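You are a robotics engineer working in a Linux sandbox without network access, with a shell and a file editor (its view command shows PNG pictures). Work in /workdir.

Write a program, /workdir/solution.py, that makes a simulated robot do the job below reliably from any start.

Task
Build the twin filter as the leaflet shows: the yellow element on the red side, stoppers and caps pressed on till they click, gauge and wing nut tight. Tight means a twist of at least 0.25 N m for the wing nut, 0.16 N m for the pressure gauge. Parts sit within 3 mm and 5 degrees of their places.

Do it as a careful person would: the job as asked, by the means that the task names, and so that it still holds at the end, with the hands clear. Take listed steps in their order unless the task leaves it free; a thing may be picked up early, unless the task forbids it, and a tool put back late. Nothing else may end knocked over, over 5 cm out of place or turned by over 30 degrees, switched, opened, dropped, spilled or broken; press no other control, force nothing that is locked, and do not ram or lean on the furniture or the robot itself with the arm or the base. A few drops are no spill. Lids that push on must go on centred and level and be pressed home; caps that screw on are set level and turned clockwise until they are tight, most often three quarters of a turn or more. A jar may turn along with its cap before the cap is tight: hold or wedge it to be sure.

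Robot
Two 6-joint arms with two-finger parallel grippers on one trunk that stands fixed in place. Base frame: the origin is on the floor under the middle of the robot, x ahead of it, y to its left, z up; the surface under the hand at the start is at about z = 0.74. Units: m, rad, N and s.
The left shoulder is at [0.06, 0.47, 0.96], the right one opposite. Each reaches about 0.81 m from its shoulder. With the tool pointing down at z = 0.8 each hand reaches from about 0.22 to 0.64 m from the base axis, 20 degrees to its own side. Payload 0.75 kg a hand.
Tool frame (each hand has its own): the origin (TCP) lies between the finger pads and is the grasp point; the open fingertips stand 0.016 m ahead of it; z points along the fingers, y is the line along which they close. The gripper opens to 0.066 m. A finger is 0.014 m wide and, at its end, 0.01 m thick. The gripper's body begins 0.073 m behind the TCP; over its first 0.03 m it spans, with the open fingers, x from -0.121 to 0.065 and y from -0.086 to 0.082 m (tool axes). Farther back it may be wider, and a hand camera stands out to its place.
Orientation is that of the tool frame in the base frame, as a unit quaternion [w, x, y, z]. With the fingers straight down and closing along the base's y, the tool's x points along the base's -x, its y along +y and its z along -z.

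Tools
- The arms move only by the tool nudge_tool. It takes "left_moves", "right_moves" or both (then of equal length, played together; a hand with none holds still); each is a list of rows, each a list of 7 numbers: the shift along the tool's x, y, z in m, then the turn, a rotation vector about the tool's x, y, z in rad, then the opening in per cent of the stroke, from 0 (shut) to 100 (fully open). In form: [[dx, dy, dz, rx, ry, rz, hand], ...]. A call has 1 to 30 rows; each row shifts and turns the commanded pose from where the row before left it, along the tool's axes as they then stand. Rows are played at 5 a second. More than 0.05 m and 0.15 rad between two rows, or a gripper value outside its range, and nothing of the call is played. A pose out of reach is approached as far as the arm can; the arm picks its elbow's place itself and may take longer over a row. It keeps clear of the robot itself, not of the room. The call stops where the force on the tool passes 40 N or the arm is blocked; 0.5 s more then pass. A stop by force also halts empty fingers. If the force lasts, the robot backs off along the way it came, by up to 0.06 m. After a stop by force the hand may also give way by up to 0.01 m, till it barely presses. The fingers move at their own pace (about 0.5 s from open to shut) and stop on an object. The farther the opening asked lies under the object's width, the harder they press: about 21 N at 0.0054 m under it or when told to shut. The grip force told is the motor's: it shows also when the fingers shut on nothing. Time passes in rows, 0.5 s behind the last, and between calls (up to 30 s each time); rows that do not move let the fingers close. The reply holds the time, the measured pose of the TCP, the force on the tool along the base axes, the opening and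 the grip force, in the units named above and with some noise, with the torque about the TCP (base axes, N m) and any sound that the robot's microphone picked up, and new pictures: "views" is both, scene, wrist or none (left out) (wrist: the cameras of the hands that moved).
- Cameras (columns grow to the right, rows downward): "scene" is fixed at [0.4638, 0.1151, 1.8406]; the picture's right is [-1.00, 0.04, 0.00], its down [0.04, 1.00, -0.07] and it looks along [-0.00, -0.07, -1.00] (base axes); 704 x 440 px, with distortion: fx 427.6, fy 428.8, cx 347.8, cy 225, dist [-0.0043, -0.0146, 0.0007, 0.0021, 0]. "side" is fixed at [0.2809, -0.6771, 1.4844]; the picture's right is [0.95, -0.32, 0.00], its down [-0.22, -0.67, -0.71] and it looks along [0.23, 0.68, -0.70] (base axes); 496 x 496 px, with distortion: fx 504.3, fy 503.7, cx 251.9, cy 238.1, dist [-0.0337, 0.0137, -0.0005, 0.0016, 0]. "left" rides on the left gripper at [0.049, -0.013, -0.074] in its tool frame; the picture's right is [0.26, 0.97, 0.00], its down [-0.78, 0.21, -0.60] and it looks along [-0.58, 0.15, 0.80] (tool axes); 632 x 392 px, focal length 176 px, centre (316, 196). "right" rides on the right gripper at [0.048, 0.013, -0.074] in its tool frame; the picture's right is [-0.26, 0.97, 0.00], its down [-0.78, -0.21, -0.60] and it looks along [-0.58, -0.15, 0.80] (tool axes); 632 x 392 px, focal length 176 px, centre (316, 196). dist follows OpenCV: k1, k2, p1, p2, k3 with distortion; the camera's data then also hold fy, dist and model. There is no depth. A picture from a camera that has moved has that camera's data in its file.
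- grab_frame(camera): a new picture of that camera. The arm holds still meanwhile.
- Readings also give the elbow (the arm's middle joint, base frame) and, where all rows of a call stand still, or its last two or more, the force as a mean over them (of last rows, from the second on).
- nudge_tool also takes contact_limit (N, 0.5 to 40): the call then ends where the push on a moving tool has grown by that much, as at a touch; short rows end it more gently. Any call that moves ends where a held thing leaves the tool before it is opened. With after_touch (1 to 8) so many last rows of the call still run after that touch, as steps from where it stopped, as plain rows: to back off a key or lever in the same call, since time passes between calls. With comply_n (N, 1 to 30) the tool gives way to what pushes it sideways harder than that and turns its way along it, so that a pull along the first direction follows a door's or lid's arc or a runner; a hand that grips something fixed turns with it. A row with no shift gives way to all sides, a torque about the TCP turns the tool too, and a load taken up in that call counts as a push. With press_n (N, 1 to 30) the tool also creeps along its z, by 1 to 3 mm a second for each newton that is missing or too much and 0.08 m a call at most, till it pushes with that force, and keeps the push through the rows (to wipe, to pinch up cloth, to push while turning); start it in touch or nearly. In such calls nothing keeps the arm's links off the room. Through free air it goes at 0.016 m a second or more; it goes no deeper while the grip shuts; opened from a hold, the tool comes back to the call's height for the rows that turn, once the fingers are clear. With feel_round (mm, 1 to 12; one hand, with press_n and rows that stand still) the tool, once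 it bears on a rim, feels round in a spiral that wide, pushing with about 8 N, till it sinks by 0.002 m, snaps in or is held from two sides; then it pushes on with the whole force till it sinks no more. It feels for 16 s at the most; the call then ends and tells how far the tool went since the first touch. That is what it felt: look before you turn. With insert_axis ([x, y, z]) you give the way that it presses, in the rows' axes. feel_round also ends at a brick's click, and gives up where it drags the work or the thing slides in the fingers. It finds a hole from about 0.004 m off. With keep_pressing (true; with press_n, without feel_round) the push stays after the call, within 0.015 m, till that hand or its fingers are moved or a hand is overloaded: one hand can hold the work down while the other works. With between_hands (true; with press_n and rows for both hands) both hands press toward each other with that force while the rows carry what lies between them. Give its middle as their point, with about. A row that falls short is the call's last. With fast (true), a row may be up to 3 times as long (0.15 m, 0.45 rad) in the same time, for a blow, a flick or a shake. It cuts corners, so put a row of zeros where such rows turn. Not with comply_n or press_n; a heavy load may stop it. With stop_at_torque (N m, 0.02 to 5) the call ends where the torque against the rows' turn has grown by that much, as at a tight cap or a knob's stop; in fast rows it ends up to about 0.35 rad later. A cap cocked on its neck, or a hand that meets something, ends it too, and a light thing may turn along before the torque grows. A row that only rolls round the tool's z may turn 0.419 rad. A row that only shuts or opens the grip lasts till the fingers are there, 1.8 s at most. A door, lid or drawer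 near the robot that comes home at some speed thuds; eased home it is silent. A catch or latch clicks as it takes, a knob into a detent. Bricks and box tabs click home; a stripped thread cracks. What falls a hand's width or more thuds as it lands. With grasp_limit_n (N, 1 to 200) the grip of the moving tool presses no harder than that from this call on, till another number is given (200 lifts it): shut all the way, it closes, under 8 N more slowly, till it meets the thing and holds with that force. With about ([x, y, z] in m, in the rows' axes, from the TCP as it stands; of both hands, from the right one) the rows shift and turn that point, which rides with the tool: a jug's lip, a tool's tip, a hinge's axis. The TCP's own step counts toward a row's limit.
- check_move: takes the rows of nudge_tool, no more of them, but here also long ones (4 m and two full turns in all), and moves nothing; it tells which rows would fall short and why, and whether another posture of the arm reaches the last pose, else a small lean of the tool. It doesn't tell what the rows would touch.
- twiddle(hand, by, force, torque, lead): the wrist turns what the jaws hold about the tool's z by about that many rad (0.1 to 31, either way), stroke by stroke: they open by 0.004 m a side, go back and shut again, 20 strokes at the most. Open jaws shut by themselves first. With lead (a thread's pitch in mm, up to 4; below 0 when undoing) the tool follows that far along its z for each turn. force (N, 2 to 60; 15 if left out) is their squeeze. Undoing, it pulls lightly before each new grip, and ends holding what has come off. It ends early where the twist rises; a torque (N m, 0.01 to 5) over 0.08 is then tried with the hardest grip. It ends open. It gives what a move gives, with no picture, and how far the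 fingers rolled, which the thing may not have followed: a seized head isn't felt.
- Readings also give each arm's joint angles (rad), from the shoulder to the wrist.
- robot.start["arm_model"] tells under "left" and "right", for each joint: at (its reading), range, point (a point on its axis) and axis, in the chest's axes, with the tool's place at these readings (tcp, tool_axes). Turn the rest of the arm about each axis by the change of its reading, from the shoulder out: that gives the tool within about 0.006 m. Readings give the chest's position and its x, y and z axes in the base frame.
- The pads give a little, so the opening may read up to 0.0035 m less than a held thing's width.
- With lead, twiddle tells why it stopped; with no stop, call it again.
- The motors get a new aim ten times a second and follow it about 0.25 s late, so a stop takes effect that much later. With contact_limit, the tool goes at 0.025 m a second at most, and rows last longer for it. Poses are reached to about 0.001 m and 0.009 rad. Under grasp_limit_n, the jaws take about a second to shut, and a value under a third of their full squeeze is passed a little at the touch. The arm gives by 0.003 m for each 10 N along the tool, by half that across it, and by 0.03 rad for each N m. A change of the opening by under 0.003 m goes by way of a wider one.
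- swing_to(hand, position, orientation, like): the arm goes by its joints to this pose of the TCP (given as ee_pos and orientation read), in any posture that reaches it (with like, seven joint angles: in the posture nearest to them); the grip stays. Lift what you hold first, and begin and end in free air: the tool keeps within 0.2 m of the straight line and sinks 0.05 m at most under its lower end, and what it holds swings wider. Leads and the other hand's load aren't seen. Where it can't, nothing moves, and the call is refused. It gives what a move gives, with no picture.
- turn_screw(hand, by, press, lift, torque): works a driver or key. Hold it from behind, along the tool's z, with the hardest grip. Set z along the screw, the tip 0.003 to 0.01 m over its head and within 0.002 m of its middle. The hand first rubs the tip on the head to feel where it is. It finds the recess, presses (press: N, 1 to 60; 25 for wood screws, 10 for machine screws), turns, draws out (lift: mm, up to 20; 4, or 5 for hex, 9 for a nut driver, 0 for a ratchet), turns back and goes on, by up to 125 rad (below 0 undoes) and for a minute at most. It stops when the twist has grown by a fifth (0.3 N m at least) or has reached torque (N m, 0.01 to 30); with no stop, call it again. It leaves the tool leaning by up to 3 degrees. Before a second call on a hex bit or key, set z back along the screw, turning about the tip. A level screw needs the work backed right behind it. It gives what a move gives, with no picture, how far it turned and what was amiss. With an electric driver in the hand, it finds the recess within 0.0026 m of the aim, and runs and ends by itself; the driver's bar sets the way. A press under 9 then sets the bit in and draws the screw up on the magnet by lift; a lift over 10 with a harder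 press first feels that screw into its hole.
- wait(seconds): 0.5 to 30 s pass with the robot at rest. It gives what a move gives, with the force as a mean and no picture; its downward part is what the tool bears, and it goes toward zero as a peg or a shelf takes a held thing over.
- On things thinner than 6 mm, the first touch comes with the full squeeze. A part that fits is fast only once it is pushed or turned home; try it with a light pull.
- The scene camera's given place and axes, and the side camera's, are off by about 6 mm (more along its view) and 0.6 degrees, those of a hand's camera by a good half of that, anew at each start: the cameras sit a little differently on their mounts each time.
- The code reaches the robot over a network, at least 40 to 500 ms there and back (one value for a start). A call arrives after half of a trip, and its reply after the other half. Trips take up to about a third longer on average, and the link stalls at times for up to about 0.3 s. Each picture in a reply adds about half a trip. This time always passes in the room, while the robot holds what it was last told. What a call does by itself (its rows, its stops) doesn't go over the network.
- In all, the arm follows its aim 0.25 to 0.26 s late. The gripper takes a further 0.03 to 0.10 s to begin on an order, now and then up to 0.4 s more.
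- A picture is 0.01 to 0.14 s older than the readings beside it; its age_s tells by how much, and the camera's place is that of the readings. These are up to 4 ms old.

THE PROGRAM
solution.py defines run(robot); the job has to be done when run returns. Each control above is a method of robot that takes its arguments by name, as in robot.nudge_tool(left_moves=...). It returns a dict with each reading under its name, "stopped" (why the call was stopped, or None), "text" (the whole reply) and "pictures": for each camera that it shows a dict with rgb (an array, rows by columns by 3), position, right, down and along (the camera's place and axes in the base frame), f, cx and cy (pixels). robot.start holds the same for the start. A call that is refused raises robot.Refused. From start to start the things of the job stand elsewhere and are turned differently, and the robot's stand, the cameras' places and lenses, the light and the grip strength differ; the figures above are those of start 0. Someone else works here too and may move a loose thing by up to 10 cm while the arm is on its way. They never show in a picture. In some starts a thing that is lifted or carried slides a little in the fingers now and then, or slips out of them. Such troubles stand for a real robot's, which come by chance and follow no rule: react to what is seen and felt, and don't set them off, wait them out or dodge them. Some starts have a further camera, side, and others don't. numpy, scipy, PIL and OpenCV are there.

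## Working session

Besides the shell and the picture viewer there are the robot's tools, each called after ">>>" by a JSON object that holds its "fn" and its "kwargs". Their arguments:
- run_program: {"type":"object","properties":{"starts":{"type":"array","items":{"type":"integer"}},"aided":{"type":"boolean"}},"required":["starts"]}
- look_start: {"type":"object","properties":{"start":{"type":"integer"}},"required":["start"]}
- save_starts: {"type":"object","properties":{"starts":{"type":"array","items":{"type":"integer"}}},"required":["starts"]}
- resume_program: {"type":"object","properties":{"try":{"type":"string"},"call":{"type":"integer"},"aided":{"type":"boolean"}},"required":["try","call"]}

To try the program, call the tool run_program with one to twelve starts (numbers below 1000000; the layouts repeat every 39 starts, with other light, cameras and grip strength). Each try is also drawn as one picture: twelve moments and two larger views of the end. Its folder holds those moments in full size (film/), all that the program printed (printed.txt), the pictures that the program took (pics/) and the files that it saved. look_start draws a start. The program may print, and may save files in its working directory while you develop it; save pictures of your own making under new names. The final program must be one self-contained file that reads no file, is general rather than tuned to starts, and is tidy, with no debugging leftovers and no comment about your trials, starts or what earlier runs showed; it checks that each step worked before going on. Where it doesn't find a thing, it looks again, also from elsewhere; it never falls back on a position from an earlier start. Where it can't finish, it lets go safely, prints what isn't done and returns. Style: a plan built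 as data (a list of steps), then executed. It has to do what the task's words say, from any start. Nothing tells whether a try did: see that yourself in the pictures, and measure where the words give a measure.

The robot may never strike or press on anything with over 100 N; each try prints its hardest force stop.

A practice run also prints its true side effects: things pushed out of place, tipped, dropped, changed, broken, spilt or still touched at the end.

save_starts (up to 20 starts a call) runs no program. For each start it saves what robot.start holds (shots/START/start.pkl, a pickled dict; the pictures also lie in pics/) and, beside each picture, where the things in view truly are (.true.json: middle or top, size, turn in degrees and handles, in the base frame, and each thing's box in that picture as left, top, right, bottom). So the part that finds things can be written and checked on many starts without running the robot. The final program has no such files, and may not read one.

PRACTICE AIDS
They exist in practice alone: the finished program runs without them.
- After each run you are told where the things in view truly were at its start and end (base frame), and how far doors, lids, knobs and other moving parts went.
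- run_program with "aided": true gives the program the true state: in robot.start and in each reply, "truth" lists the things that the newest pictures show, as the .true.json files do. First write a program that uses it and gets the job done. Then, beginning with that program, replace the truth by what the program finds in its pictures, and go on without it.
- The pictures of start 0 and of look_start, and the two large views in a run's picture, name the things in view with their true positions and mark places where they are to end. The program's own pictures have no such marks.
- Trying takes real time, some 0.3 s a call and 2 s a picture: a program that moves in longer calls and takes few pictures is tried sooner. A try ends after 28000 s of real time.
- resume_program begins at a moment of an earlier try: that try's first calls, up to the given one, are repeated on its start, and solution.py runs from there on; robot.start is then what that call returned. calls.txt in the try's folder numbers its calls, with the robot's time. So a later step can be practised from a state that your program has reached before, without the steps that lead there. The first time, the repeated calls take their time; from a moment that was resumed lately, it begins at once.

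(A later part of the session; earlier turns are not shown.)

View /workdir/tmp/c.png

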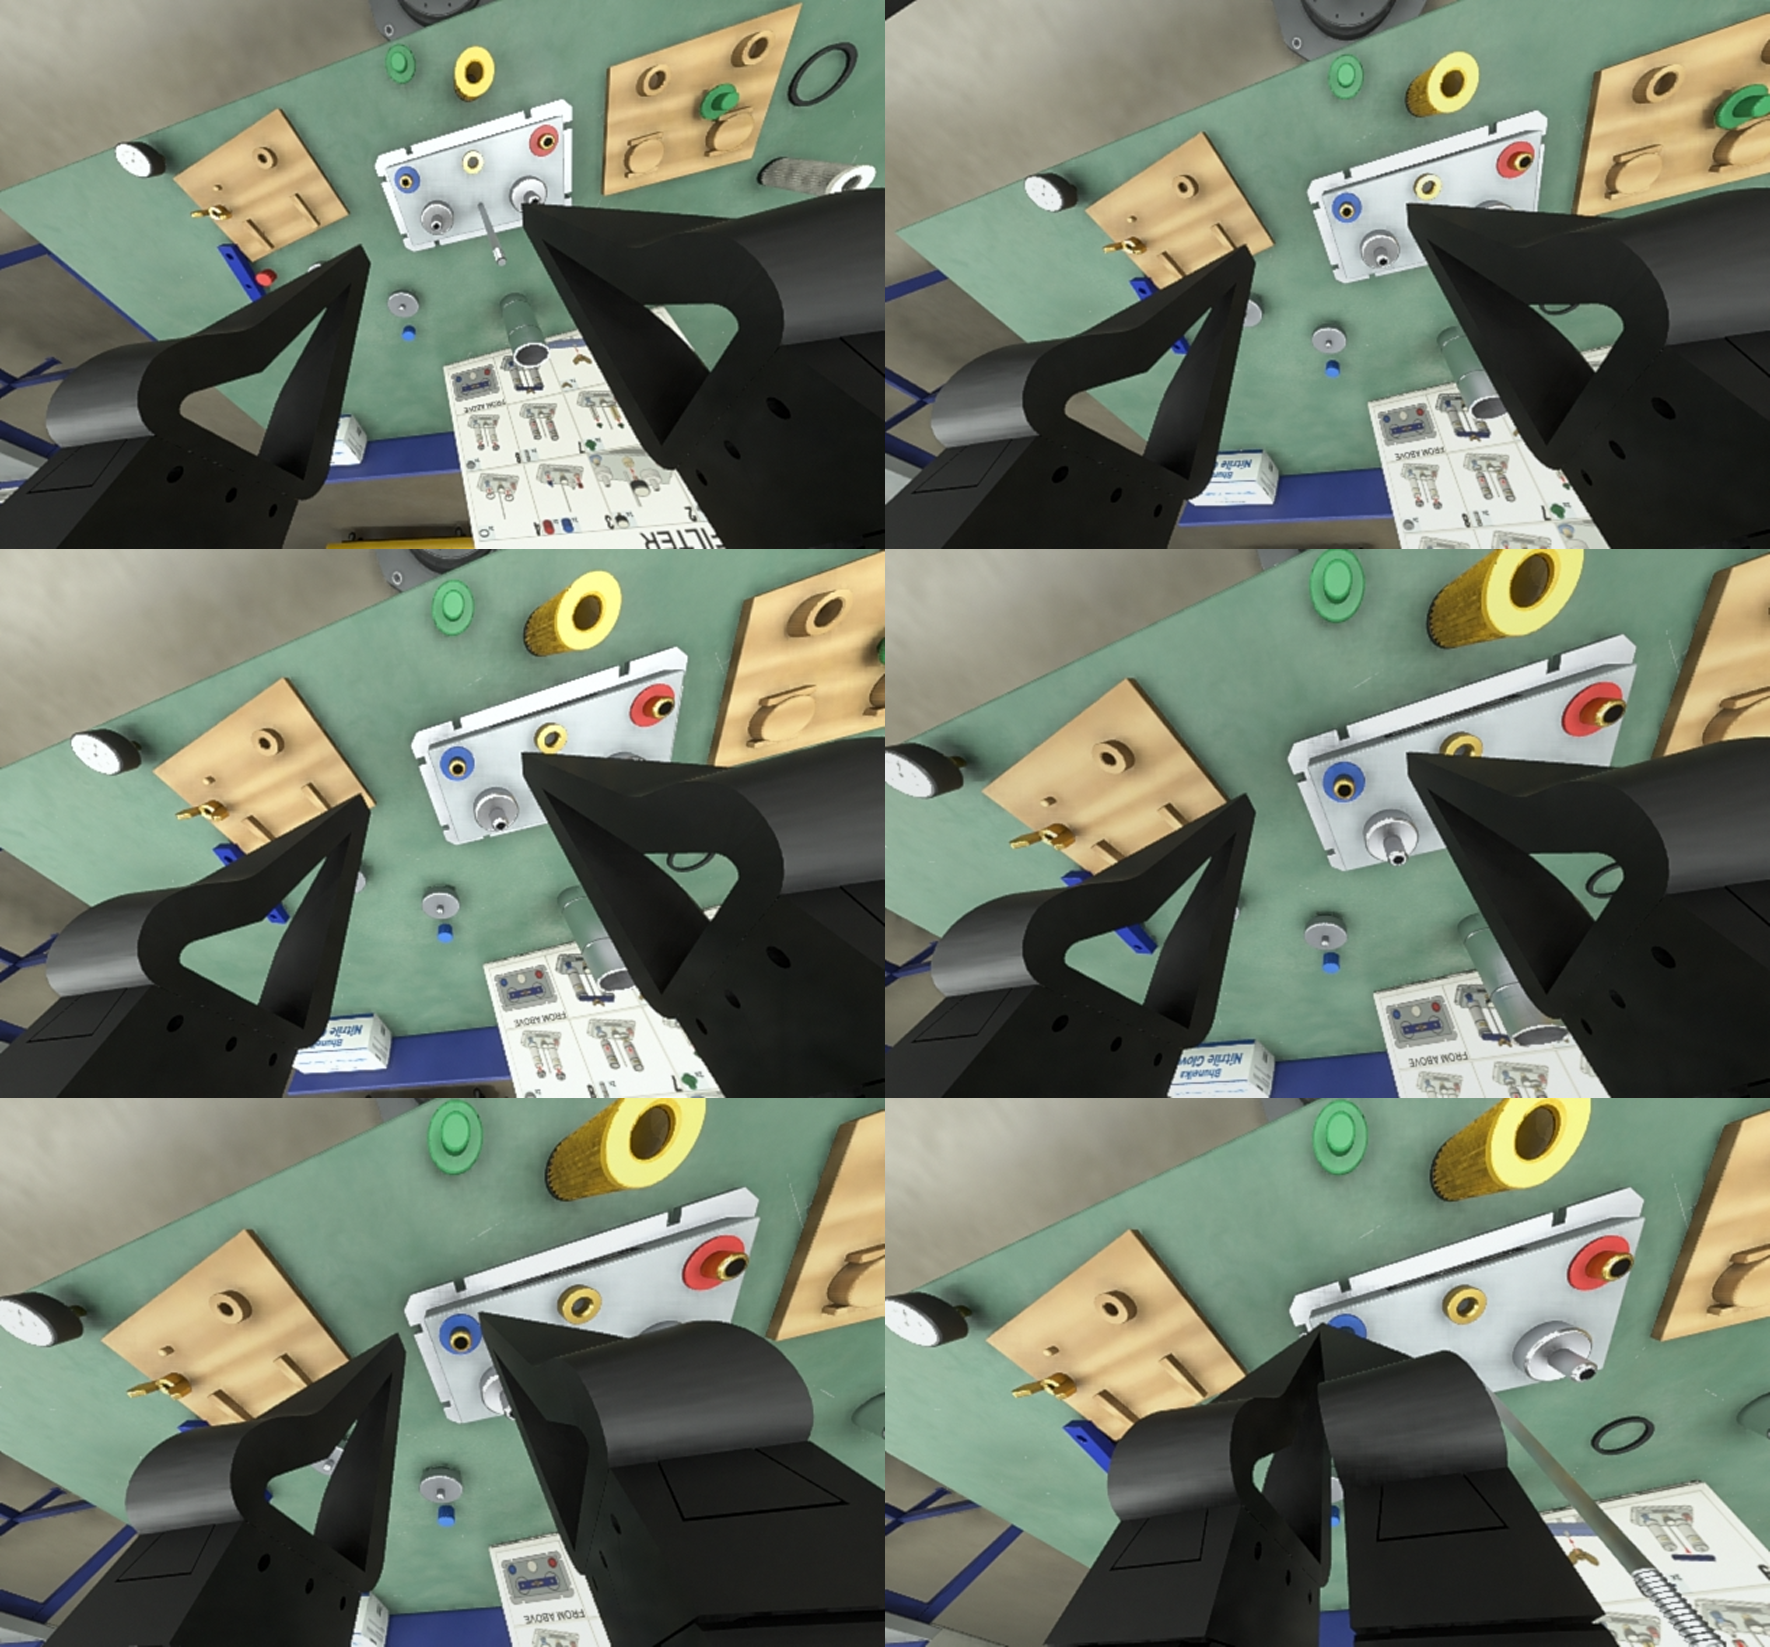

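View /workdir/runs/003_start3/film.png

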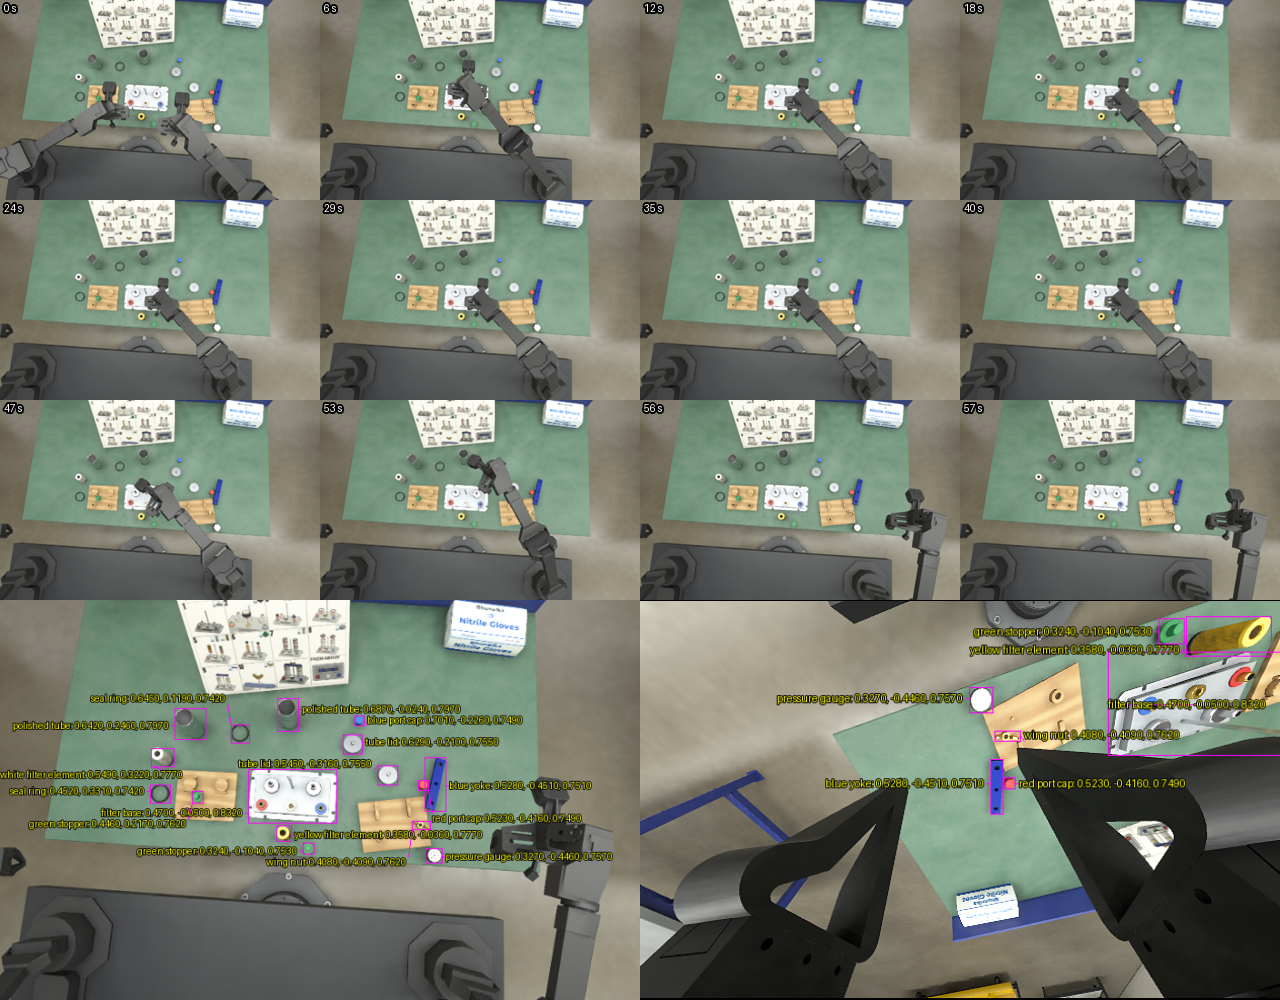

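```bash
cd /workdir; python3 - <<'E'
import json,pickle
import numpy as np
S={'L':np.array([.06,.47]),'R':np.array([.06,-.47])}
ab={'filter base':'B','seal ring':'ring','yellow filter element':'ye','white filter element':'we','polished tube':'tube','tube lid':'lid','blue yoke':'yoke','green stopper':'st','red port cap':'rc','blue port cap':'bc','wing nut':'nut','pressure gauge':'gau'}
for i in range(39):
    th=json.load(open(f'shots/{i}/pics/000_scene.true.json'))['things']
    b=th[0]; c=np.array(b['centre'][:2]); a=np.radians(b['yaw']); ex=np.array([np.cos(a),np.sin(a)]); ey=np.array([-ex[1],ex[0]])
    out=f"{i:2d} yaw{b['yaw']:5.0f} "
    for n,p in [('rod',(0,.018)),('rs',(-.05,.018)),('bs',(.05,.018)),('g',(0,-.03)),('rp',(-.075,-.03)),('bp',(.075,-.03))]:
        q=c+p[0]*ex+p[1]*ey
        out+=f"{n} {np.linalg.norm(q-S['L'])*100:.0f}/{np.linalg.norm(q-S['R'])*100:.0f} "
    out+='|'
    for t in th[1:]:
        q=np.array(t['centre'][:2]); d=min(np.linalg.norm(q-S['L']),np.linalg.norm(q-S['R']))
        if d>.6 or d<.25: out+=f" {ab[t['name']]}{d*100:.0f}"
    print(out)
E
```

```text
 0 yaw   24 rod 55/65 rs 54/61 bs 57/69 g 60/63 rp 58/56 bp 62/69 | tube68 lid64 we64 tube75 st65 rc71
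 1 yaw  -90 rod 46/70 rs 42/75 bs 49/66 g 43/68 rp 37/75 bp 48/61 | lid62 st23 bc67 gau64
 2 yaw  -89 rod 56/59 rs 52/63 bs 60/55 g 53/56 rp 47/63 bp 60/50 | ring62 rc70 st62 nut24
 3 yaw  -90 rod 67/60 rs 64/64 bs 71/57 g 64/57 rp 59/62 bp 71/51 | tube62 ring68 tube77 lid63 bc69
 4 yaw   63 rod 57/49 rs 60/44 bs 54/54 g 61/50 rp 66/42 bp 57/57 | tube60 tube65 nut21
 5 yaw   -6 rod 60/60 rs 56/58 bs 63/63 g 63/56 rp 59/52 bp 68/61 | ring23 tube63 lid61 yoke24 rc62 bc65
 6 yaw  -83 rod 58/61 rs 53/65 bs 62/57 g 55/58 rp 49/64 bp 62/52 | ye62 tube62 lid62 tube65
 7 yaw  -90 rod 66/53 rs 62/56 bs 70/49 g 64/49 rp 57/56 bp 70/44 | ring67 tube62 ring70 lid65 gau25
 8 yaw  -93 rod 60/55 rs 56/59 bs 64/51 g 58/52 rp 51/59 bp 64/46 | ye60 tube67 lid61 yoke21
 9 yaw  -90 rod 69/48 rs 65/52 bs 74/45 g 67/45 rp 60/51 bp 74/39 | ye70 tube65 lid62 bc25 nut19
10 yaw  -90 rod 56/60 rs 52/64 bs 60/56 g 53/57 rp 47/64 bp 59/51 | ring23 ye63 lid63
11 yaw  -86 rod 58/57 rs 54/61 bs 63/53 g 56/54 rp 49/60 bp 63/48 | tube67 tube74 lid60 rc68 bc60
12 yaw  -88 rod 53/68 rs 49/72 bs 57/64 g 50/65 rp 44/72 bp 56/59 | we61 lid67 st24
13 yaw  -93 rod 59/54 rs 56/59 bs 64/50 g 57/52 rp 51/59 bp 63/45 | tube66 st63
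14 yaw  -84 rod 57/54 rs 53/58 bs 62/50 g 55/51 rp 48/57 bp 62/45 | ye62 tube69 rc71 st63 bc65
15 yaw  -89 rod 61/55 rs 57/59 bs 65/51 g 59/52 rp 52/59 bp 65/46 | tube68 tube64
16 yaw -101 rod 60/54 rs 57/58 bs 64/49 g 57/52 rp 51/59 bp 63/45 | tube63 rc66
17 yaw  -90 rod 53/61 rs 49/66 bs 57/57 g 50/59 rp 44/66 bp 57/53 | tube64 we21 bc72 gau23
18 yaw  -37 rod 57/57 rs 52/58 bs 62/57 g 58/53 rp 52/53 bp 65/53 | tube64 tube69 lid65
19 yaw  -94 rod 60/63 rs 57/67 bs 64/59 g 57/61 rp 52/67 bp 63/54 | we65 tube71 lid67 bc68
20 yaw   93 rod 43/67 rs 47/63 bs 39/72 g 46/69 rp 52/63 bp 41/76 | tube62 lid66 tube67 st23
21 yaw  -90 rod 64/57 rs 60/60 bs 68/53 g 62/53 rp 55/59 bp 68/48 | lid61 ring64 tube64
22 yaw  -91 rod 61/61 rs 57/65 bs 65/57 g 58/58 rp 52/65 bp 64/52 | ring61 lid63 ring67 tube66 rc65
23 yaw  -89 rod 54/60 rs 50/65 bs 58/56 g 52/58 rp 45/64 bp 58/51 | lid64 st18 rc65 st62 bc64
24 yaw   59 rod 67/42 rs 70/37 bs 64/47 g 71/43 rp 75/36 bp 67/50 | ring69 ye62 tube65 tube60 gau22
25 yaw  -90 rod 53/61 rs 49/66 bs 57/57 g 50/59 rp 44/66 bp 57/53 | tube62 bc64
26 yaw -102 rod 52/58 rs 49/63 bs 56/53 g 49/57 rp 44/64 bp 55/49 | ye25 lid71 tube64 gau64
27 yaw  -89 rod 56/61 rs 52/65 bs 60/57 g 53/58 rp 47/65 bp 59/52 | tube61 lid68 yoke66 rc71
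28 yaw  -89 rod 65/58 rs 61/62 bs 69/55 g 63/55 rp 56/61 bp 69/49 | ring65 tube62 rc69
29 yaw  -89 rod 58/60 rs 54/64 bs 62/56 g 55/57 rp 49/64 bp 61/51 | ye61 tube63 tube64 rc71 bc61
30 yaw  -90 rod 69/52 rs 64/56 bs 73/49 g 66/49 rp 60/54 bp 73/43 | ye71 lid62 we68 rc65
31 yaw   81 rod 70/44 rs 75/40 bs 66/48 g 73/47 rp 79/42 bp 68/53 | tube62 st64 nut22 gau18
32 yaw  -91 rod 63/52 rs 59/56 bs 67/48 g 61/49 rp 54/55 bp 67/43 | tube65 nut21
33 yaw   96 rod 51/58 rs 56/54 bs 47/63 g 54/61 rp 60/56 bp 47/67 | tube65 we24 tube70 lid62 rc63 st23 gau67
34 yaw  -90 rod 61/53 rs 57/57 bs 66/49 g 59/50 rp 53/57 bp 66/44 | tube66 yoke19
35 yaw  -92 rod 62/61 rs 58/65 bs 66/57 g 59/58 rp 53/64 bp 65/52 | ye73 tube70 we64 tube60 bc67
36 yaw  -90 rod 59/64 rs 56/68 bs 63/60 g 56/61 rp 50/68 bp 62/55 | tube61 we61 tube71 rc62 bc72
37 yaw  -91 rod 73/48 rs 69/51 bs 78/44 g 71/44 rp 65/50 bp 78/39 | ring65 st61 rc65 nut23
38 yaw  -94 rod 54/64 rs 51/68 bs 58/59 g 51/61 rp 46/68 bp 57/55 | ye64 tube62 lid65
```

```bash
cd /workdir; cat > tmp/fk.py <<'E'
import numpy as np,pickle
from scipy.spatial.transform import Rotation as Rot
np.set_printoptions(precision=4,suppress=True,linewidth=160)
def q2R(q): return Rot.from_quat([q[1],q[2],q[3],q[0]]).as_matrix()
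log=pickle.load(open('runs/003_start3/log.pkl','rb'))
M=log[0]['arm_model']
def fk(m,q):
    T=np.eye(4);pts=[]
    for a,p,q0,qq in zip(m['axis'],m['point'],m['at'],q):
        pts.append((T@np.r_[p,1])[:3]);pts.append(T[:3,:3]@a)
        a=np.array(a)
        if not a.any(): continue
        R=Rot.from_rotvec(a/np.linalg.norm(a)*(qq-q0)).as_matrix()
        S=np.eye(4);S[:3,:3]=R;S[:3,3]=p-R@p;T=T@S
    E=np.eye(4);E[:3,:3]=np.array(m['tool_axes']).T;E[:3,3]=m['tcp']
    return T@E,np.array(pts)
for h in M:
    T,p=fk(M[h],np.zeros(7));print(h);print(T);print(p.reshape(7,6))
for r in log[::4]:
    T,_=fk(M['right'],r['right_joint angles'])
    print((T[:3,3]+[0,0,.96]-r['right_ee_pos'])*1e3,Rot.from_matrix(T[:3,:3].T@q2R(r['right_orientation'])).as_rotvec(),r['right_joint angles'],r['chest position'])
print(log[5]['text'])
print(log[1]['truth'][:3])
E
python3 tmp/fk.py
```

```text
left
[[ 1.      0.0009 -0.0007  0.1195]
 [-0.0009  1.      0.      0.4701]
 [ 0.0006 -0.0001  1.      0.7998]
 [ 0.      0.      0.      1.    ]]
[[ 0.06    0.47   -0.0481  0.      0.     -1.    ]
 [ 0.06    0.47    0.     -0.      1.      0.    ]
 [ 0.06    0.47   -0.      0.      0.      0.    ]
 [ 0.1195  0.47    0.3    -0.      1.      0.    ]
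 [ 0.1195  0.47    0.5    -0.     -0.     -1.    ]
 [ 0.1195  0.47    0.6     0.0001  1.      0.    ]
 [ 0.1195  0.47    0.7048 -0.0001 -0.     -1.    ]]
right
[[ 1.     -0.0007 -0.0008  0.1195]
 [ 0.0007  1.      0.     -0.47  ]
 [ 0.0008 -0.      1.      0.7997]
 [ 0.      0.      0.      1.    ]]
[[ 0.06   -0.47   -0.048   0.      0.      1.    ]
 [ 0.06   -0.47    0.      0.      1.      0.    ]
 [ 0.06   -0.47    0.      0.      0.      0.    ]
 [ 0.1196 -0.47    0.3     0.      1.      0.    ]
 [ 0.1196 -0.47    0.5    -0.0001  0.      1.    ]
 [ 0.1196 -0.47    0.6     0.0001  1.     -0.    ]
 [ 0.1196 -0.4699  0.7047 -0.      0.      1.    ]]
[0.0502 0.2355 0.3186] [0.0003 0.0009 0.003 ] [0.864, 0.035, 0.0, 1.438, -0.002, 1.677, 0.862] [-0.0003, 0.0004, 0.9596]
[ 0.7814 -0.0375  0.534 ] [0.0019 0.0008 0.0012] [0.789, 0.504, 0.0, 1.337, 0.0, 1.295, 0.787] [-0.0003, 0.0004, 0.9596]
[-0.3262 -0.1194  0.2793] [0.0025 0.0014 0.0002] [0.787, 0.569, 0.0, 1.408, 0.0, 1.161, 0.784] [-0.0003, 0.0004, 0.9596]
[-0.6998  0.3335 -1.2343] [ 0.0011 -0.     -0.0008] [0.784, 0.576, 0.0, 1.4, 0.0, 1.164, 0.782] [-0.0003, 0.0004, 0.9596]
[-0.169   0.2386 -0.4237] [ 0.0013 -0.0004  0.0004] [0.789, 0.576, 0.0, 1.396, 0.002, 1.178, 0.785] [-0.0003, 0.0004, 0.9596]
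[-1.5176  0.0854  0.966 ] [-0.0002  0.0021  0.0004] [0.789, 0.574, 0.0, 1.396, 0.002, 1.185, 0.785] [-0.0003, 0.0004, 0.9596]
[-0.3136  0.6934 -1.3448] [-0.0007 -0.0024  0.0004] [0.789, 0.574, 0.0, 1.396, 0.002, 1.18, 0.785] [-0.0003, 0.0004, 0.9596]
[-0.2202  1.1014  0.0989] [ 0.0015 -0.0002  0.0021] [0.791, 0.499, 0.0, 1.162, 0.002, 1.517, 0.784] [-0.0003, 0.0004, 0.9596]
[-0.9861  1.383  -0.6812] [-0.0002  0.0013  0.0009] [-0.169, -0.248, 0.0, 1.84, 0.016, 1.562, -0.171] [-0.0003, 0.0004, 0.9596]
t: 11.8
left_ee_pos: [0.2494, 0.5007, 1.0476]
left_orientation: [-0.001, -0.002, 1.0, -0.011]
left_contact_force: [4.7, 0.7, 1.2]
left_mean force: [4.0, -0.03, 1.11]
left_ft_torque: [0.04, 0.08, 0.03]
left_opening: 0.0662
left_grasp_force: 0.0
left_joint angles: [-0.178, -0.553, 0.0, 2.122, 0.021, 1.58, -0.176]
left_elbow: [-0.0442, 0.4514, 1.2471]
right_ee_pos: [0.4038, -0.124, 0.8648]
right_orientation: [0.003, 0.0, 1.0, 0.002]
right_contact_force: [0.8, 1.5, 3.3]
right_mean force: [1.0, 0.4, 2.9]
right_ft_torque: [-0.15, 0.16, 0.01]
right_opening: 0.0661
right_grasp_force: 0.1
right_joint angles: [0.787, 0.562, 0.0, 1.41, 0.0, 1.162, 0.787]
right_elbow: [0.2097, -0.3214, 1.1831]
right joints allow a turn about the tool's z of: [2.269, -3.84]
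chest position: [-0.0003, 0.0004, 0.9596]
chest axes: [[1.0, 0.0, 0.0], [0.0, 1.0, 0.0], [0.0, 0.0, 1.0]]
[{'name': 'filter base', 'centre': [0.47, -0.05, 0.832], 'size': [0.244, 0.14, 0.184], 'yaw': -90.0, 'tilt': 0, 'foot_top_z': [0.74, 0.924]}, {'name': 'seal ring', 'centre': [0.452, 0.331, 0.742], 'size': [0.054, 0.054, 0.005], 'yaw': -91.0, 'tilt': 0, 'foot_top_z': [0.74, 0.745]}, {'name': 'yellow filter element', 'centre': [0.358, -0.036, 0.777], 'size': [0.034, 0.034, 0.075], 'yaw': -119.0, 'tilt': 0, 'foot_top_z': [0.74, 0.815]}]
```

```bash
cd /workdir; mkdir -p dev; cat > dev/x0.py <<'E'
"""bare helpers for probing experiments"""
import numpy as np, pickle, time
from scipy.spatial.transform import Rotation as Rot
np.set_printoptions(precision=4,suppress=True,linewidth=170)
def rot(v): return Rot.from_rotvec(np.asarray(v,float)).as_matrix()
def rvec(R): return Rot.from_matrix(R).as_rotvec()
def Rx(a): return rot([a,0,0])
def Ry(a): return rot([0,a,0])
def Rz(a): return rot([0,0,a])
def q2R(q): return Rot.from_quat([q[1],q[2],q[3],q[0]]).as_matrix()
SH={'left':np.array([.06,.47,.96]),'right':np.array([.06,-.47,.96])}
def joints(r,h):
    q=np.array(r[h+'_joint angles'])[[0,1,3,4,5,6]]
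    return q*([-1,1,1,-1,1,-1] if h=='left' else 1)
def fk(h,q,jac=False):
    R=np.eye(3);p=SH[h].copy();ax=[];pt=[]
    for a,qq,t in zip('zyyzyz',q,[(0,0,0),(.0596,0,.3),(0,0,.3),(0,0,0),(0,0,0),(0,0,.1997)]):
        ax.append(R[:,2 if a=='z' else 1]);pt.append(p)
        R=R@(Rz(qq) if a=='z' else Ry(qq));p=p+R@t
    if jac: return np.array([np.r_[np.cross(a,p-o),a] for a,o in zip(ax,pt)]).T
    return p,R
def ik(h,p,R):
    w=p-.1997*R[:,2]-SH[h];q0=np.arctan2(w[1],w[0]);r=np.hypot(w[0],w[1]);d=np.linalg.norm(w)
    a=np.hypot(.0596,.3);b=.3;off=np.arctan2(.0596,.3)
    c=(d*d-a*a-b*b)/(2*a*b)
    if abs(c)>1: return None
    e=np.arccos(c);q1=np.arctan2(r,w[2])-np.arctan2(b*np.sin(e),a+b*np.cos(e))-off;q2=e+off
    M=(Rz(q0)@Ry(q1+q2)).T@R
    return np.array([q0,q1,q2,np.arctan2(M[1,2],M[0,2]),np.arccos(M[2,2]),np.arctan2(M[2,1],-M[2,0])])
def Rt(az,lean=0,side=0):
    return Rz(np.radians(az))@np.diag([-1.,1,-1])@Ry(np.radians(-lean))@Rx(np.radians(side))
class X:
    def __init__(s,robot):
        s.robot=robot;r=s.r=robot.start;s.log=[r]
        s.cmd={h:fk(h,joints(r,h)) for h in SH};s.op={h:100 for h in SH}
    def pose(s,h): return fk(h,joints(s.r,h))
    def rec(s,r,**k):
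        r=dict(r);r['cmd']=dict(s.cmd);r.update(k);s.log.append(r);s.r=r;return r
    def go(s,h,p=None,R=None,op=None,views='none',step=.03,turn=.12,hold=0,n=1,say=False,tag='',**k):
        p0,R0=s.cmd[h];p=p0 if p is None else np.array(p,float);R=R0 if R is None else R
        if op is not None: s.op[h]=op
        op=s.op[h];rv=rvec(R0.T@R)
        n=int(max(n,np.ceil(np.linalg.norm(p-p0)/step),np.ceil(np.linalg.norm(rv)/turn)))
        rows=[];Rc=R0
        for i in range(n):
            rows.append(list(Rc.T@(p-p0)/n)+list(rv/n)+[op]);Rc=Rc@rot(rv/n)
        rows+=[[0]*6+[op]]*hold
        rows=[[float(x) for x in a] for a in rows]
        while len(rows)>30:
            s.robot.nudge_tool(**{h+'_moves':rows[:30]},views='none');rows=rows[30:]
        r=s.robot.nudge_tool(**{h+'_moves':rows},views=views,**k)
        s.cmd[h]=(p,R);s.rec(r,hand=h,tag=tag)
        ex=[l for l in r['text'].split('\n') if not l.startswith(('left_','right_','chest','t:')) and 'joints allow' not in l]
        if say or ex:
            pm,Rm=s.pose(h)
            print(len(s.log)-1,tag,h,r['t'],'p',np.round(pm*1e3,1),'err',np.round((pm-p)*1e3,1),np.round(np.degrees(rvec(Rm@R.T)),1),'F',r[h+'_contact_force'],'T',r[h+'_ft_torque'],'op',r[h+'_opening'],r[h+'_grasp_force'],ex)
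        return r
    def grab(s,c,tag=''):
        r=s.robot.grab_frame(camera=c);s.rec(r,hand=c,tag=tag);return r
    def thing(s,name,k=0): return [t for t in s.log[0]['truth'] if t['name']==name][k]
    def save(s): pickle.dump(s.log,open('log.pkl','wb'))
E
cat > solution.py <<'E'
import sys; sys.path.insert(0,'/workdir/dev')
from x0 import *
def run(robot):
    x=X(robot)
    try: main(x)
    finally: x.save()
def main(x):
    rng=np.random.default_rng(0)
    b=x.thing('filter base');c=np.array(b['centre']);c[2]=0
    x.go('left',[.3,.4,1.05],Rt(0))
    x.go('right',c+[-.05,-.1,1.03],Rt(45))
    r=x.grab('side');print(r['text'],r.keys())
    # views of the base
    for dx,dy,z,az,le in [(-.03,0,1.0,0,0),(0,0,1.0,45,0),(0,-.02,1.0,90,0),(0.02,0,1.0,150,0),(-.02,0,1.0,-50,0),(-.05,-.05,.96,45,20),(-.08,-.08,.96,45,0),(-.08,-.08,.86,45,0),(-.07,-.07,.83,45,25),(-.07,-.07,.83,10,25),(-.06,-.05,.82,20,40),(-.08,-.08,.96,45,0),(-.10,0,.96,0,20),(-.08,0,.83,0,20),(-.06,0,.82,0,35),(-.10,0,.96,0,20),(0,-.13,.96,90,20),(0,-.12,.83,90,20),(0.01,-.10,.83,90,45),(0.01,-.10,.90,90,60),(0,-.13,.99,90,20)]:
        x.go('right',c+[dx,dy,z],Rt(az,le),views='wrist',tag='base')
    # friction
    for p0,R0 in [(np.array([.40,-.25,.9]),Rt(30,0)),(np.array([.56,-.2,.93]),Rt(30,20))]:
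        x.go('right',p0,R0)
        for i in range(30):
            s=[.003,.01,.03][i%3]
            x.go('right',p0+rng.uniform(-s,s,3),R0@rot(rng.uniform(-1,1,3)*s*4),tag='fr',hold=2*(i%2))
    # gripper seen by the other hand
    x.go('right',[.33,-.06,1.03],Rt(45))
    x.go('left',[.33,.12,1.10],Rt(-90,55),views='both',tag='grip')
    for az in [90,135,180,0,-45,-90]:
        if az==0: x.go('right',None,Rt(90))
        x.go('right',None,Rt(az),tag='grip');x.grab('left',tag='grip');x.grab('side',tag='grip');x.grab('scene',tag='grip')
E
```

```text
(no output)
```

>>> {"fn": "run_program", "kwargs": {"starts": [9,32], "aided": true}}

```text
start 9: the program ran to its end; ended at 144 s after 113 calls; force stops 0; side effects: none; picture: runs/004_start9/film.png
truly, at the start (base frame, m): filter base middle [0.383, -0.133, 0.832], turned -90.0 degrees; seal ring middle [0.28, 0.126, 0.748], turned -154.0 degrees; yellow filter element middle [0.594, -0.017, 0.777], turned -87.0 degrees; polished tube middle [0.524, -0.016, 0.797], turned -125.0 degrees; tube lid middle [0.533, -0.493, 0.755], turned 21.0 degrees; seal ring middle [0.245, 0.223, 0.742], turned 18.0 degrees; white filter element middle [0.261, -0.042, 0.777], turned 39.0 degrees; polished tube middle [0.566, -0.158, 0.797], turned -109.0 degrees; tube lid middle [0.678, -0.424, 0.755], turned 1.0 degrees; blue yoke middle [0.545, -0.355, 0.757], turned 104.0 degrees; green stopper middle [0.224, -0.145, 0.753], turned -180.0 degrees; red port cap middle [0.544, -0.297, 0.749], turned -63.0 degrees; green stopper middle [0.524, 0.167, 0.753], turned -129.0 degrees; blue port cap middle [0.297, -0.543, 0.749], turned 157.0 degrees; wing nut middle [0.22, -0.36, 0.753], turned -101.0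 degrees; pressure gauge middle [0.494, -0.19, 0.757], turned 93.0 degrees
truly, at the end (base frame, m): filter base middle [0.373, -0.145, 0.832], turned -92.0 degrees; seal ring middle [0.28, 0.126, 0.748], turned -154.0 degrees; yellow filter element middle [0.594, -0.017, 0.777], turned -87.0 degrees; polished tube middle [0.524, -0.016, 0.797], turned -125.0 degrees; tube lid middle [0.533, -0.493, 0.755], turned 21.0 degrees; seal ring middle [0.245, 0.223, 0.742], turned 18.0 degrees; white filter element middle [0.261, -0.042, 0.777], turned 39.0 degrees; polished tube middle [0.566, -0.158, 0.797], turned -109.0 degrees; tube lid middle [0.678, -0.424, 0.755], turned 1.0 degrees; blue yoke middle [0.545, -0.355, 0.757], turned 104.0 degrees; green stopper middle [0.224, -0.145, 0.753], turned -180.0 degrees; red port cap middle [0.544, -0.297, 0.749], turned -63.0 degrees; green stopper middle [0.524, 0.167, 0.753], turned -129.0 degrees; blue port cap middle [0.297, -0.543, 0.749], turned 157.0 degrees; wing nut middle [0.22, -0.36, 0.753], turned -101.0 degrees; pressure gauge middle [0.494, -0.19, 0.757], turned 93.0 degrees
taken dict_keys(['stopped', 'text', 'taken', 'truth', 'pictures'])
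8 base right 17.9 p [ 386.2 -130.7  988. ] err [ 23.2   2.3 -12. ] [ -1.4  -0.5 -88.5] F [8.8, 9.2, 1.9] T [-0.02, 0.1, -0.01] op 0.0662 0.1 ['right hand out of reach, approached as far as the arm can: row 12 (row 12: joint 6 at its end (1 is at the shoulder); short by 0.001 m and 0.122 rad)']
9 base right 18.9 p [ 384.5 -129.7  988.9] err [51.5 53.3 28.9] [-21.6 -19.1 174.6] F [3.8, 4.0, -2.2] T [0.17, -0.12, 0.01] op 0.0662 0.0 ['right hand out of reach, approached as far as the arm can: row 1 (row 1: joint 6 at its end (1 is at the shoulder); short by 0.003 m and 0.105 rad)']
20 base right 38.4 p [ 378.6 -112.2 1006.5] err [ -4.4 150.8  46.5] [-12.1 -22.8 133. ] F [-6.9, -9.2, -3.9] T [0.12, 0.01, -0.03] op 0.0662 0.0 ['right hand out of reach, approached as far as the arm can: row 8 (row 8: joint 6 at its end (1 is at the shoulder); short by 0.005 m and 0.07 rad)']
23 base right 42.8 p [ 379.8 -100.7  903.2] err [-13.2 132.3   3.2] [-16.  -33.6 131.9] F [-7.8, -9.3, -1.9] T [0.21, -0.27, 0.22] op 0.0662 0.0 ['right hand out of reach, approached as far as the arm can: row 2 (row 2: joint 5, 6 at its end (1 is at the shoulder); short by 0.015 m and 0.052 rad)']
89 grip right 127.6 p [ 267.5 -295.4  934.3] err [ -62.5 -235.4  -95.7] [-12.7 -31.9 121.5] F [4.7, 2.6, 0.0] T [-0.08, 0.17, -0.01] op 0.0662 0.1 ['right hand out of reach, approached as far as the arm can: row 6 (row 6: joint 6 at its end (1 is at the shoulder); short by 0.002 m and 0.052 rad)']
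93 grip right 129.1 p [ 265.5 -293.5  933.8] err [ -64.5 -233.5  -96.2] [ -0.9 -30.6  80.6] F [4.1, 3.1, 0.2] T [0.01, 0.12, -0.06] op 0.0662 0.1 ['right hand out of reach, approached as far as the arm can: row 1 (row 1: joint 6 at its end (1 is at the shoulder); short by 0.002 m and 0.052 rad)']
97 grip right 130.6 p [ 264.3 -291.8  934. ] err [ -65.7 -231.8  -96. ] [  8.9 -27.3  39.4] F [5.1, 3.1, -1.4] T [0.09, -0.04, -0.05] op 0.0662 0.2 ['right hand out of reach, approached as far as the arm can: row 1 (row 1: joint 6 at its end (1 is at the shoulder); short by 0.002 m and 0.052 rad)']

start 32: the program ran to its end; ended at 178 s after 113 calls; force stops 0; side effects: none; picture: runs/004_start32/film.png
truly, at the start (base frame, m): filter base middle [0.367, -0.069, 0.832], turned -91.0 degrees; seal ring middle [0.425, 0.374, 0.742], turned 35.0 degrees; yellow filter element middle [0.513, 0.263, 0.777], turned -151.0 degrees; polished tube middle [0.533, 0.025, 0.797], turned -8.0 degrees; tube lid middle [0.496, -0.463, 0.755], turned -177.0 degrees; seal ring middle [0.325, 0.188, 0.751], turned -108.0 degrees; white filter element middle [0.478, -0.052, 0.777], turned -18.0 degrees; polished tube middle [0.498, -0.168, 0.797], turned 158.0 degrees; tube lid middle [0.452, -0.275, 0.755], turned 153.0 degrees; blue yoke middle [0.388, -0.416, 0.754], turned 55.0 degrees; green stopper middle [0.235, -0.003, 0.753], turned 135.0 degrees; red port cap middle [0.583, -0.185, 0.749], turned -95.0 degrees; green stopper middle [0.53, 0.131, 0.753], turned -38.0 degrees; blue port cap middle [0.567, -0.348, 0.749], turned 124.0 degrees; wing nut middle [0.236, -0.347, 0.754], turned -163.0 degrees; pressure gauge middle [0.242, -0.17, 0.757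], turned -15.0 degrees
truly, at the end (base frame, m): filter base middle [0.367, -0.069, 0.832], turned -91.0 degrees; seal ring middle [0.425, 0.374, 0.742], turned 35.0 degrees; yellow filter element middle [0.513, 0.263, 0.777], turned -151.0 degrees; polished tube middle [0.533, 0.025, 0.797], turned -8.0 degrees; tube lid middle [0.496, -0.463, 0.755], turned -177.0 degrees; seal ring middle [0.325, 0.188, 0.751], turned -108.0 degrees; white filter element middle [0.478, -0.052, 0.777], turned -18.0 degrees; polished tube middle [0.498, -0.168, 0.797], turned 158.0 degrees; tube lid middle [0.452, -0.275, 0.755], turned 153.0 degrees; blue yoke middle [0.388, -0.416, 0.754], turned 55.0 degrees; green stopper middle [0.235, -0.003, 0.753], turned 135.0 degrees; red port cap middle [0.583, -0.185, 0.749], turned -95.0 degrees; green stopper middle [0.53, 0.131, 0.753], turned -38.0 degrees; blue port cap middle [0.567, -0.348, 0.749], turned 124.0 degrees; wing nut middle [0.236, -0.347, 0.754], turned -163.0 degrees; pressure gauge middle [0.242, -0.17, 0.757], turned -15.0 degrees
h, approached as far as the arm can: row 13 (row 13: joint 6 at its end (1 is at the shoulder); short by 0.001 m and 0.122 rad)']
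9 base right 21.1 p [366.3 -66.5 985.1] err [49.3 52.5 25.1] [  20.5   19.5 -174.4] F [6.2, 6.0, 0.2] T [-0.01, -0.01, 0.0] op 0.0664 0.1 ['right hand out of reach, approached as far as the arm can: row 1 (row 1: joint 6 at its end (1 is at the shoulder); short by 0.003 m and 0.105 rad)']
12 base right 26.6 p [411.9 -13.1 895.1] err [114.9 125.9  65.1] [  26.    25.1 -173.1] F [-10.4, -13.2, -1.9] T [0.11, -0.15, 0.0] op 0.0664 0.0 ['right hand out of reach, approached as far as the arm can: row 4 (row 4: joint 6 at its end (1 is at the shoulder); short by 0.004 m and 0.052 rad)']
14 base right 30.4 p [406.8 -26.4 877.3] err [99.8 92.6 57.3] [  30.8   26.8 -175.1] F [-4.4, -2.9, 1.1] T [0.06, -0.19, -0.08] op 0.0664 0.1 ['right hand out of reach, approached as far as the arm can: row 3 (row 3: joint 2 at its end (1 is at the shoulder); short by 0.005 m and 0.087 rad)']
20 base right 45.0 p [ 335.2  -36.8 1007.7] err [-31.8 162.2  47.7] [-19.7 -30.3 143.8] F [-5.9, -11.5, -3.3] T [0.24, -0.06, 0.05] op 0.0664 0.1 ['right hand out of reach, approached as far as the arm can: row 10 (row 10: joint 6 at its end (1 is at the shoulder); short by 0.011 m and 0.122 rad)']
22 base right 48.8 p [362.7 -10.4 881.3] err [-14.3 158.6  51.3] [-25.1 -46.  140.2] F [-7.4, -12.8, -1.2] T [0.17, -0.13, 0.02] op 0.0664 0.0 ['right hand out of reach, approached as far as the arm can: row 3 (row 3: joint 6 at its end (1 is at the shoulder); short by 0.003 m and 0.105 rad)']
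23 base right 50.6 p [336.7 -35.  925.9] err [-40.3 134.   25.9] [-26.3 -49.  139.1] F [-7.5, -13.6, -2.3] T [0.18, -0.1, 0.06] op 0.0664 0.0 ['right hand out of reach, approached as far as the arm can: row 3 (row 3: joint 6 at its end (1 is at the shoulder); short by 0.011 m and 0.052 rad)']
93 grip right 155.6 p [ 272.4 -197.1  953.7] err [ -57.6 -137.1  -76.3] [-10.4 -48.  108.3] F [-0.4, 5.0, -1.0] T [0.06, 0.28, -0.39] op 0.0664 0.1 ['right hand out of reach, approached as far as the arm can: row 3 (row 3: joint 6 at its end (1 is at the shoulder); short by 0.002 m and 0.052 rad)']
97 grip right 158.4 p [ 271.5 -196.4  954.4] err [ -58.5 -136.4  -75.6] [  6.7 -44.4  68.4] F [0.1, 3.9, -2.4] T [0.22, 0.23, -0.39] op 0.0664 0.1 ['right hand out of reach, approached as far as the arm can: row 1 (row 1: joint 6 at its end (1 is at the shoulder); short by 0.001 m and 0.052 rad)']
```

```bash
cd /workdir; ls -la runs/*/log.pkl; ls -la --time-style=full-iso runs/*/solution.py runs/*/film.png
```

```text
-rw-r--r-- 1 agent agent 13340233 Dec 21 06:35 runs/003_start3/log.pkl
-rw-r--r-- 1 agent agent 36128216 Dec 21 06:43 runs/004_start32/log.pkl
-rw-r--r-- 1 agent agent 36127445 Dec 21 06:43 runs/004_start9/log.pkl
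-rw-r--r-- 1 agent agent 1308880 1970-01-01 00:00:00.000000000 +0000 runs/003_start3/film.png
-rw-r--r-- 1 agent agent    2432 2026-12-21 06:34:30.385109181 +0000 runs/003_start3/solution.py
-rw-r--r-- 1 agent agent 1726439 1970-01-01 00:00:00.000000000 +0000 runs/004_start32/film.png
-rw-r--r-- 1 agent agent    1548 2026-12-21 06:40:08.157161209 +0000 runs/004_start32/solution.py
-rw-r--r-- 1 agent agent 1513162 1970-01-01 00:00:00.000000000 +0000 runs/004_start9/film.png
-rw-r--r-- 1 agent agent    1548 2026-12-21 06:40:11.249468707 +0000 runs/004_start9/solution.py
```

```bash
cd /workdir; python3 - <<'E'
s=open('dev/x0.py').read()
old=s[s.index("        op=s.op[h];rv=rvec"):s.index("        rows+=[[0]*6")]
new='''        op=s.op[h];rv=rvec(R0.T@R);qa,qb=ik(h,p0,R0),ik(h,p,R)
        if qb is None or (qb<LO).any() or (qb>HI).any(): print('skip',tag,p,qb);return s.r
        big=np.linalg.norm(rv)>.3 or np.linalg.norm(p-p0)>.15
        n=int(max(n,np.ceil(np.linalg.norm(p-p0)/step),np.ceil((np.abs(qb-qa).sum()*.7 if big else np.linalg.norm(rv))/turn)))
        rows=[];pc,Rc=p0,R0
        for i in range(1,n+1):
            pn,Rn=fk(h,qa+(qb-qa)*i/n) if big else (p0+(p-p0)*i/n,R0@rot(rv*i/n))
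            rows.append(list(Rc.T@(pn-pc))+list(rvec(Rc.T@Rn))+[op]);pc,Rc=pn,Rn
'''
s=s.replace(old,new).replace("def joints","LO=np.array([-3,-1.8,.25,-3,.15,-3]);HI=np.array([3,1.2,3.1,3,2.18,3])\ndef joints")
s=s.replace("s.rec(r,hand=c,tag=tag);return r","q=s.r;s.rec({**q,**r},hand=c,tag=tag);return r")
s=s.replace("step=.03,turn=.12","step=.03,turn=.10")
open('dev/x0.py','w').write(s)
s=open('solution.py').read()
s=s.replace("r=x.grab('side');print(r['text'],r.keys())","").replace("        if az==0: x.go('right',None,Rt(90))\n","")
s=s.replace("(-.08,-.08,.86,45,0),","(-.08,-.08,.87,45,0),").replace("(-.06,-.05,.82,20,40),(-.08,-.08,.96,45,0)","(-.07,-.06,.83,20,40),(-.08,-.08,.97,45,0)").replace("(-.08,0,.83,0,20),(-.06,0,.82,0,35),(-.10,0,.96,0,20)","(-.08,0,.85,0,20),(-.06,0,.85,0,35),(-.10,0,.97,0,20)").replace("[.40,-.25,.9]","[.40,-.3,.93]").replace("[.56,-.2,.93]","[.56,-.25,.95]")
open('solution.py','w').write(s)
E
rm -rf runs/004*
```

```text
(no output)
```

>>> {"fn": "run_program", "kwargs": {"starts": [9,37], "aided": true}}

```text
start 9: the program ran to its end; ended at 185 s after 112 calls; force stops 0; side effects: none; picture: runs/005_start9/film.png
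truly, at the start (base frame, m): filter base middle [0.383, -0.133, 0.832], turned -90.0 degrees; seal ring middle [0.28, 0.126, 0.748], turned -154.0 degrees; yellow filter element middle [0.594, -0.017, 0.777], turned -87.0 degrees; polished tube middle [0.524, -0.016, 0.797], turned -125.0 degrees; tube lid middle [0.533, -0.493, 0.755], turned 21.0 degrees; seal ring middle [0.245, 0.223, 0.742], turned 18.0 degrees; white filter element middle [0.261, -0.042, 0.777], turned 39.0 degrees; polished tube middle [0.566, -0.158, 0.797], turned -109.0 degrees; tube lid middle [0.678, -0.424, 0.755], turned 1.0 degrees; blue yoke middle [0.545, -0.355, 0.757], turned 104.0 degrees; green stopper middle [0.224, -0.145, 0.753], turned -180.0 degrees; red port cap middle [0.544, -0.297, 0.749], turned -63.0 degrees; green stopper middle [0.524, 0.167, 0.753], turned -129.0 degrees; blue port cap middle [0.297, -0.543, 0.749], turned 157.0 degrees; wing nut middle [0.22, -0.36, 0.753], turned -101.0 degrees; pressure gauge middle [0.494, -0.19, 0.757], turned 93.0 degrees
truly, at the end (base frame, m): filter base middle [0.383, -0.133, 0.832], turned -90.0 degrees; seal ring middle [0.28, 0.126, 0.748], turned -154.0 degrees; yellow filter element middle [0.594, -0.017, 0.777], turned -87.0 degrees; polished tube middle [0.524, -0.016, 0.797], turned -125.0 degrees; tube lid middle [0.533, -0.493, 0.755], turned 21.0 degrees; seal ring middle [0.245, 0.223, 0.742], turned 18.0 degrees; white filter element middle [0.261, -0.042, 0.777], turned 39.0 degrees; polished tube middle [0.566, -0.158, 0.797], turned -109.0 degrees; tube lid middle [0.678, -0.424, 0.755], turned 1.0 degrees; blue yoke middle [0.545, -0.355, 0.757], turned 104.0 degrees; green stopper middle [0.224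, -0.145, 0.753], turned -180.0 degrees; red port cap middle [0.544, -0.297, 0.749], turned -63.0 degrees; green stopper middle [0.524, 0.167, 0.753], turned -129.0 degrees; blue port cap middle [0.297, -0.543, 0.749], turned 157.0 degrees; wing nut middle [0.22, -0.36, 0.753], turned -101.0 degrees; pressure gauge middle [0.494, -0.19, 0.757], turned 93.0 degrees

start 37: the program ran to its end; ended at 181 s after 112 calls; force stops 0; side effects: none; picture: runs/005_start37/film.png
truly, at the start (base frame, m): filter base middle [0.408, -0.166, 0.832], turned -91.0 degrees; seal ring middle [0.444, 0.228, 0.742], turned 115.0 degrees; yellow filter element middle [0.295, -0.19, 0.777], turned -16.0 degrees; polished tube middle [0.55, -0.146, 0.797], turned 21.0 degrees; tube lid middle [0.648, -0.363, 0.755], turned -10.0 degrees; seal ring middle [0.574, 0.079, 0.742], turned 98.0 degrees; white filter element middle [0.388, 0.303, 0.777], turned -108.0 degrees; polished tube middle [0.49, -0.391, 0.797], turned -77.0 degrees; tube lid middle [0.4, -0.599, 0.755], turned -74.0 degrees; blue yoke middle [0.59, -0.272, 0.76], turned -10.0 degrees; green stopper middle [0.459, 0.015, 0.753], turned 115.0 degrees; red port cap middle [0.642, -0.177, 0.749], turned 23.0 degrees; green stopper middle [0.548, 0.148, 0.753], turned 88.0 degrees; blue port cap middle [0.562, -0.258, 0.749], turned -178.0 degrees; wing nut middle [0.292, -0.494, 0.756], turned 165.0 degrees; pressure gauge middle [0.631, -0.455, 0.757], turned -174.0 degrees
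truly, at the end (base frame, m): filter base middle [0.408, -0.166, 0.832], turned -91.0 degrees; seal ring middle [0.444, 0.228, 0.742], turned 115.0 degrees; yellow filter element middle [0.295, -0.19, 0.777], turned -16.0 degrees; polished tube middle [0.55, -0.146, 0.797], turned 21.0 degrees; tube lid middle [0.648, -0.363, 0.755], turned -10.0 degrees; seal ring middle [0.574, 0.079, 0.742], turned 98.0 degrees; white filter element middle [0.388, 0.303, 0.777], turned -108.0 degrees; polished tube middle [0.49, -0.391, 0.797], turned -77.0 degrees; tube lid middle [0.4, -0.599, 0.755], turned -74.0 degrees; blue yoke middle [0.59, -0.272, 0.76], turned -10.0 degrees; green stopper middle [0.459, 0.015, 0.753], turned 115.0 degrees; red port cap middle [0.642, -0.177, 0.749], turned 23.0 degrees; green stopper middle [0.548, 0.148, 0.753], turned 88.0 degrees; blue port cap middle [0.562, -0.258, 0.749], turned -178.0 degrees; wing nut middle [0.292, -0.494, 0.756], turned 165.0 degrees; pressure gauge middle [0.631, -0.455, 0.757], turned -174.0 degrees
```

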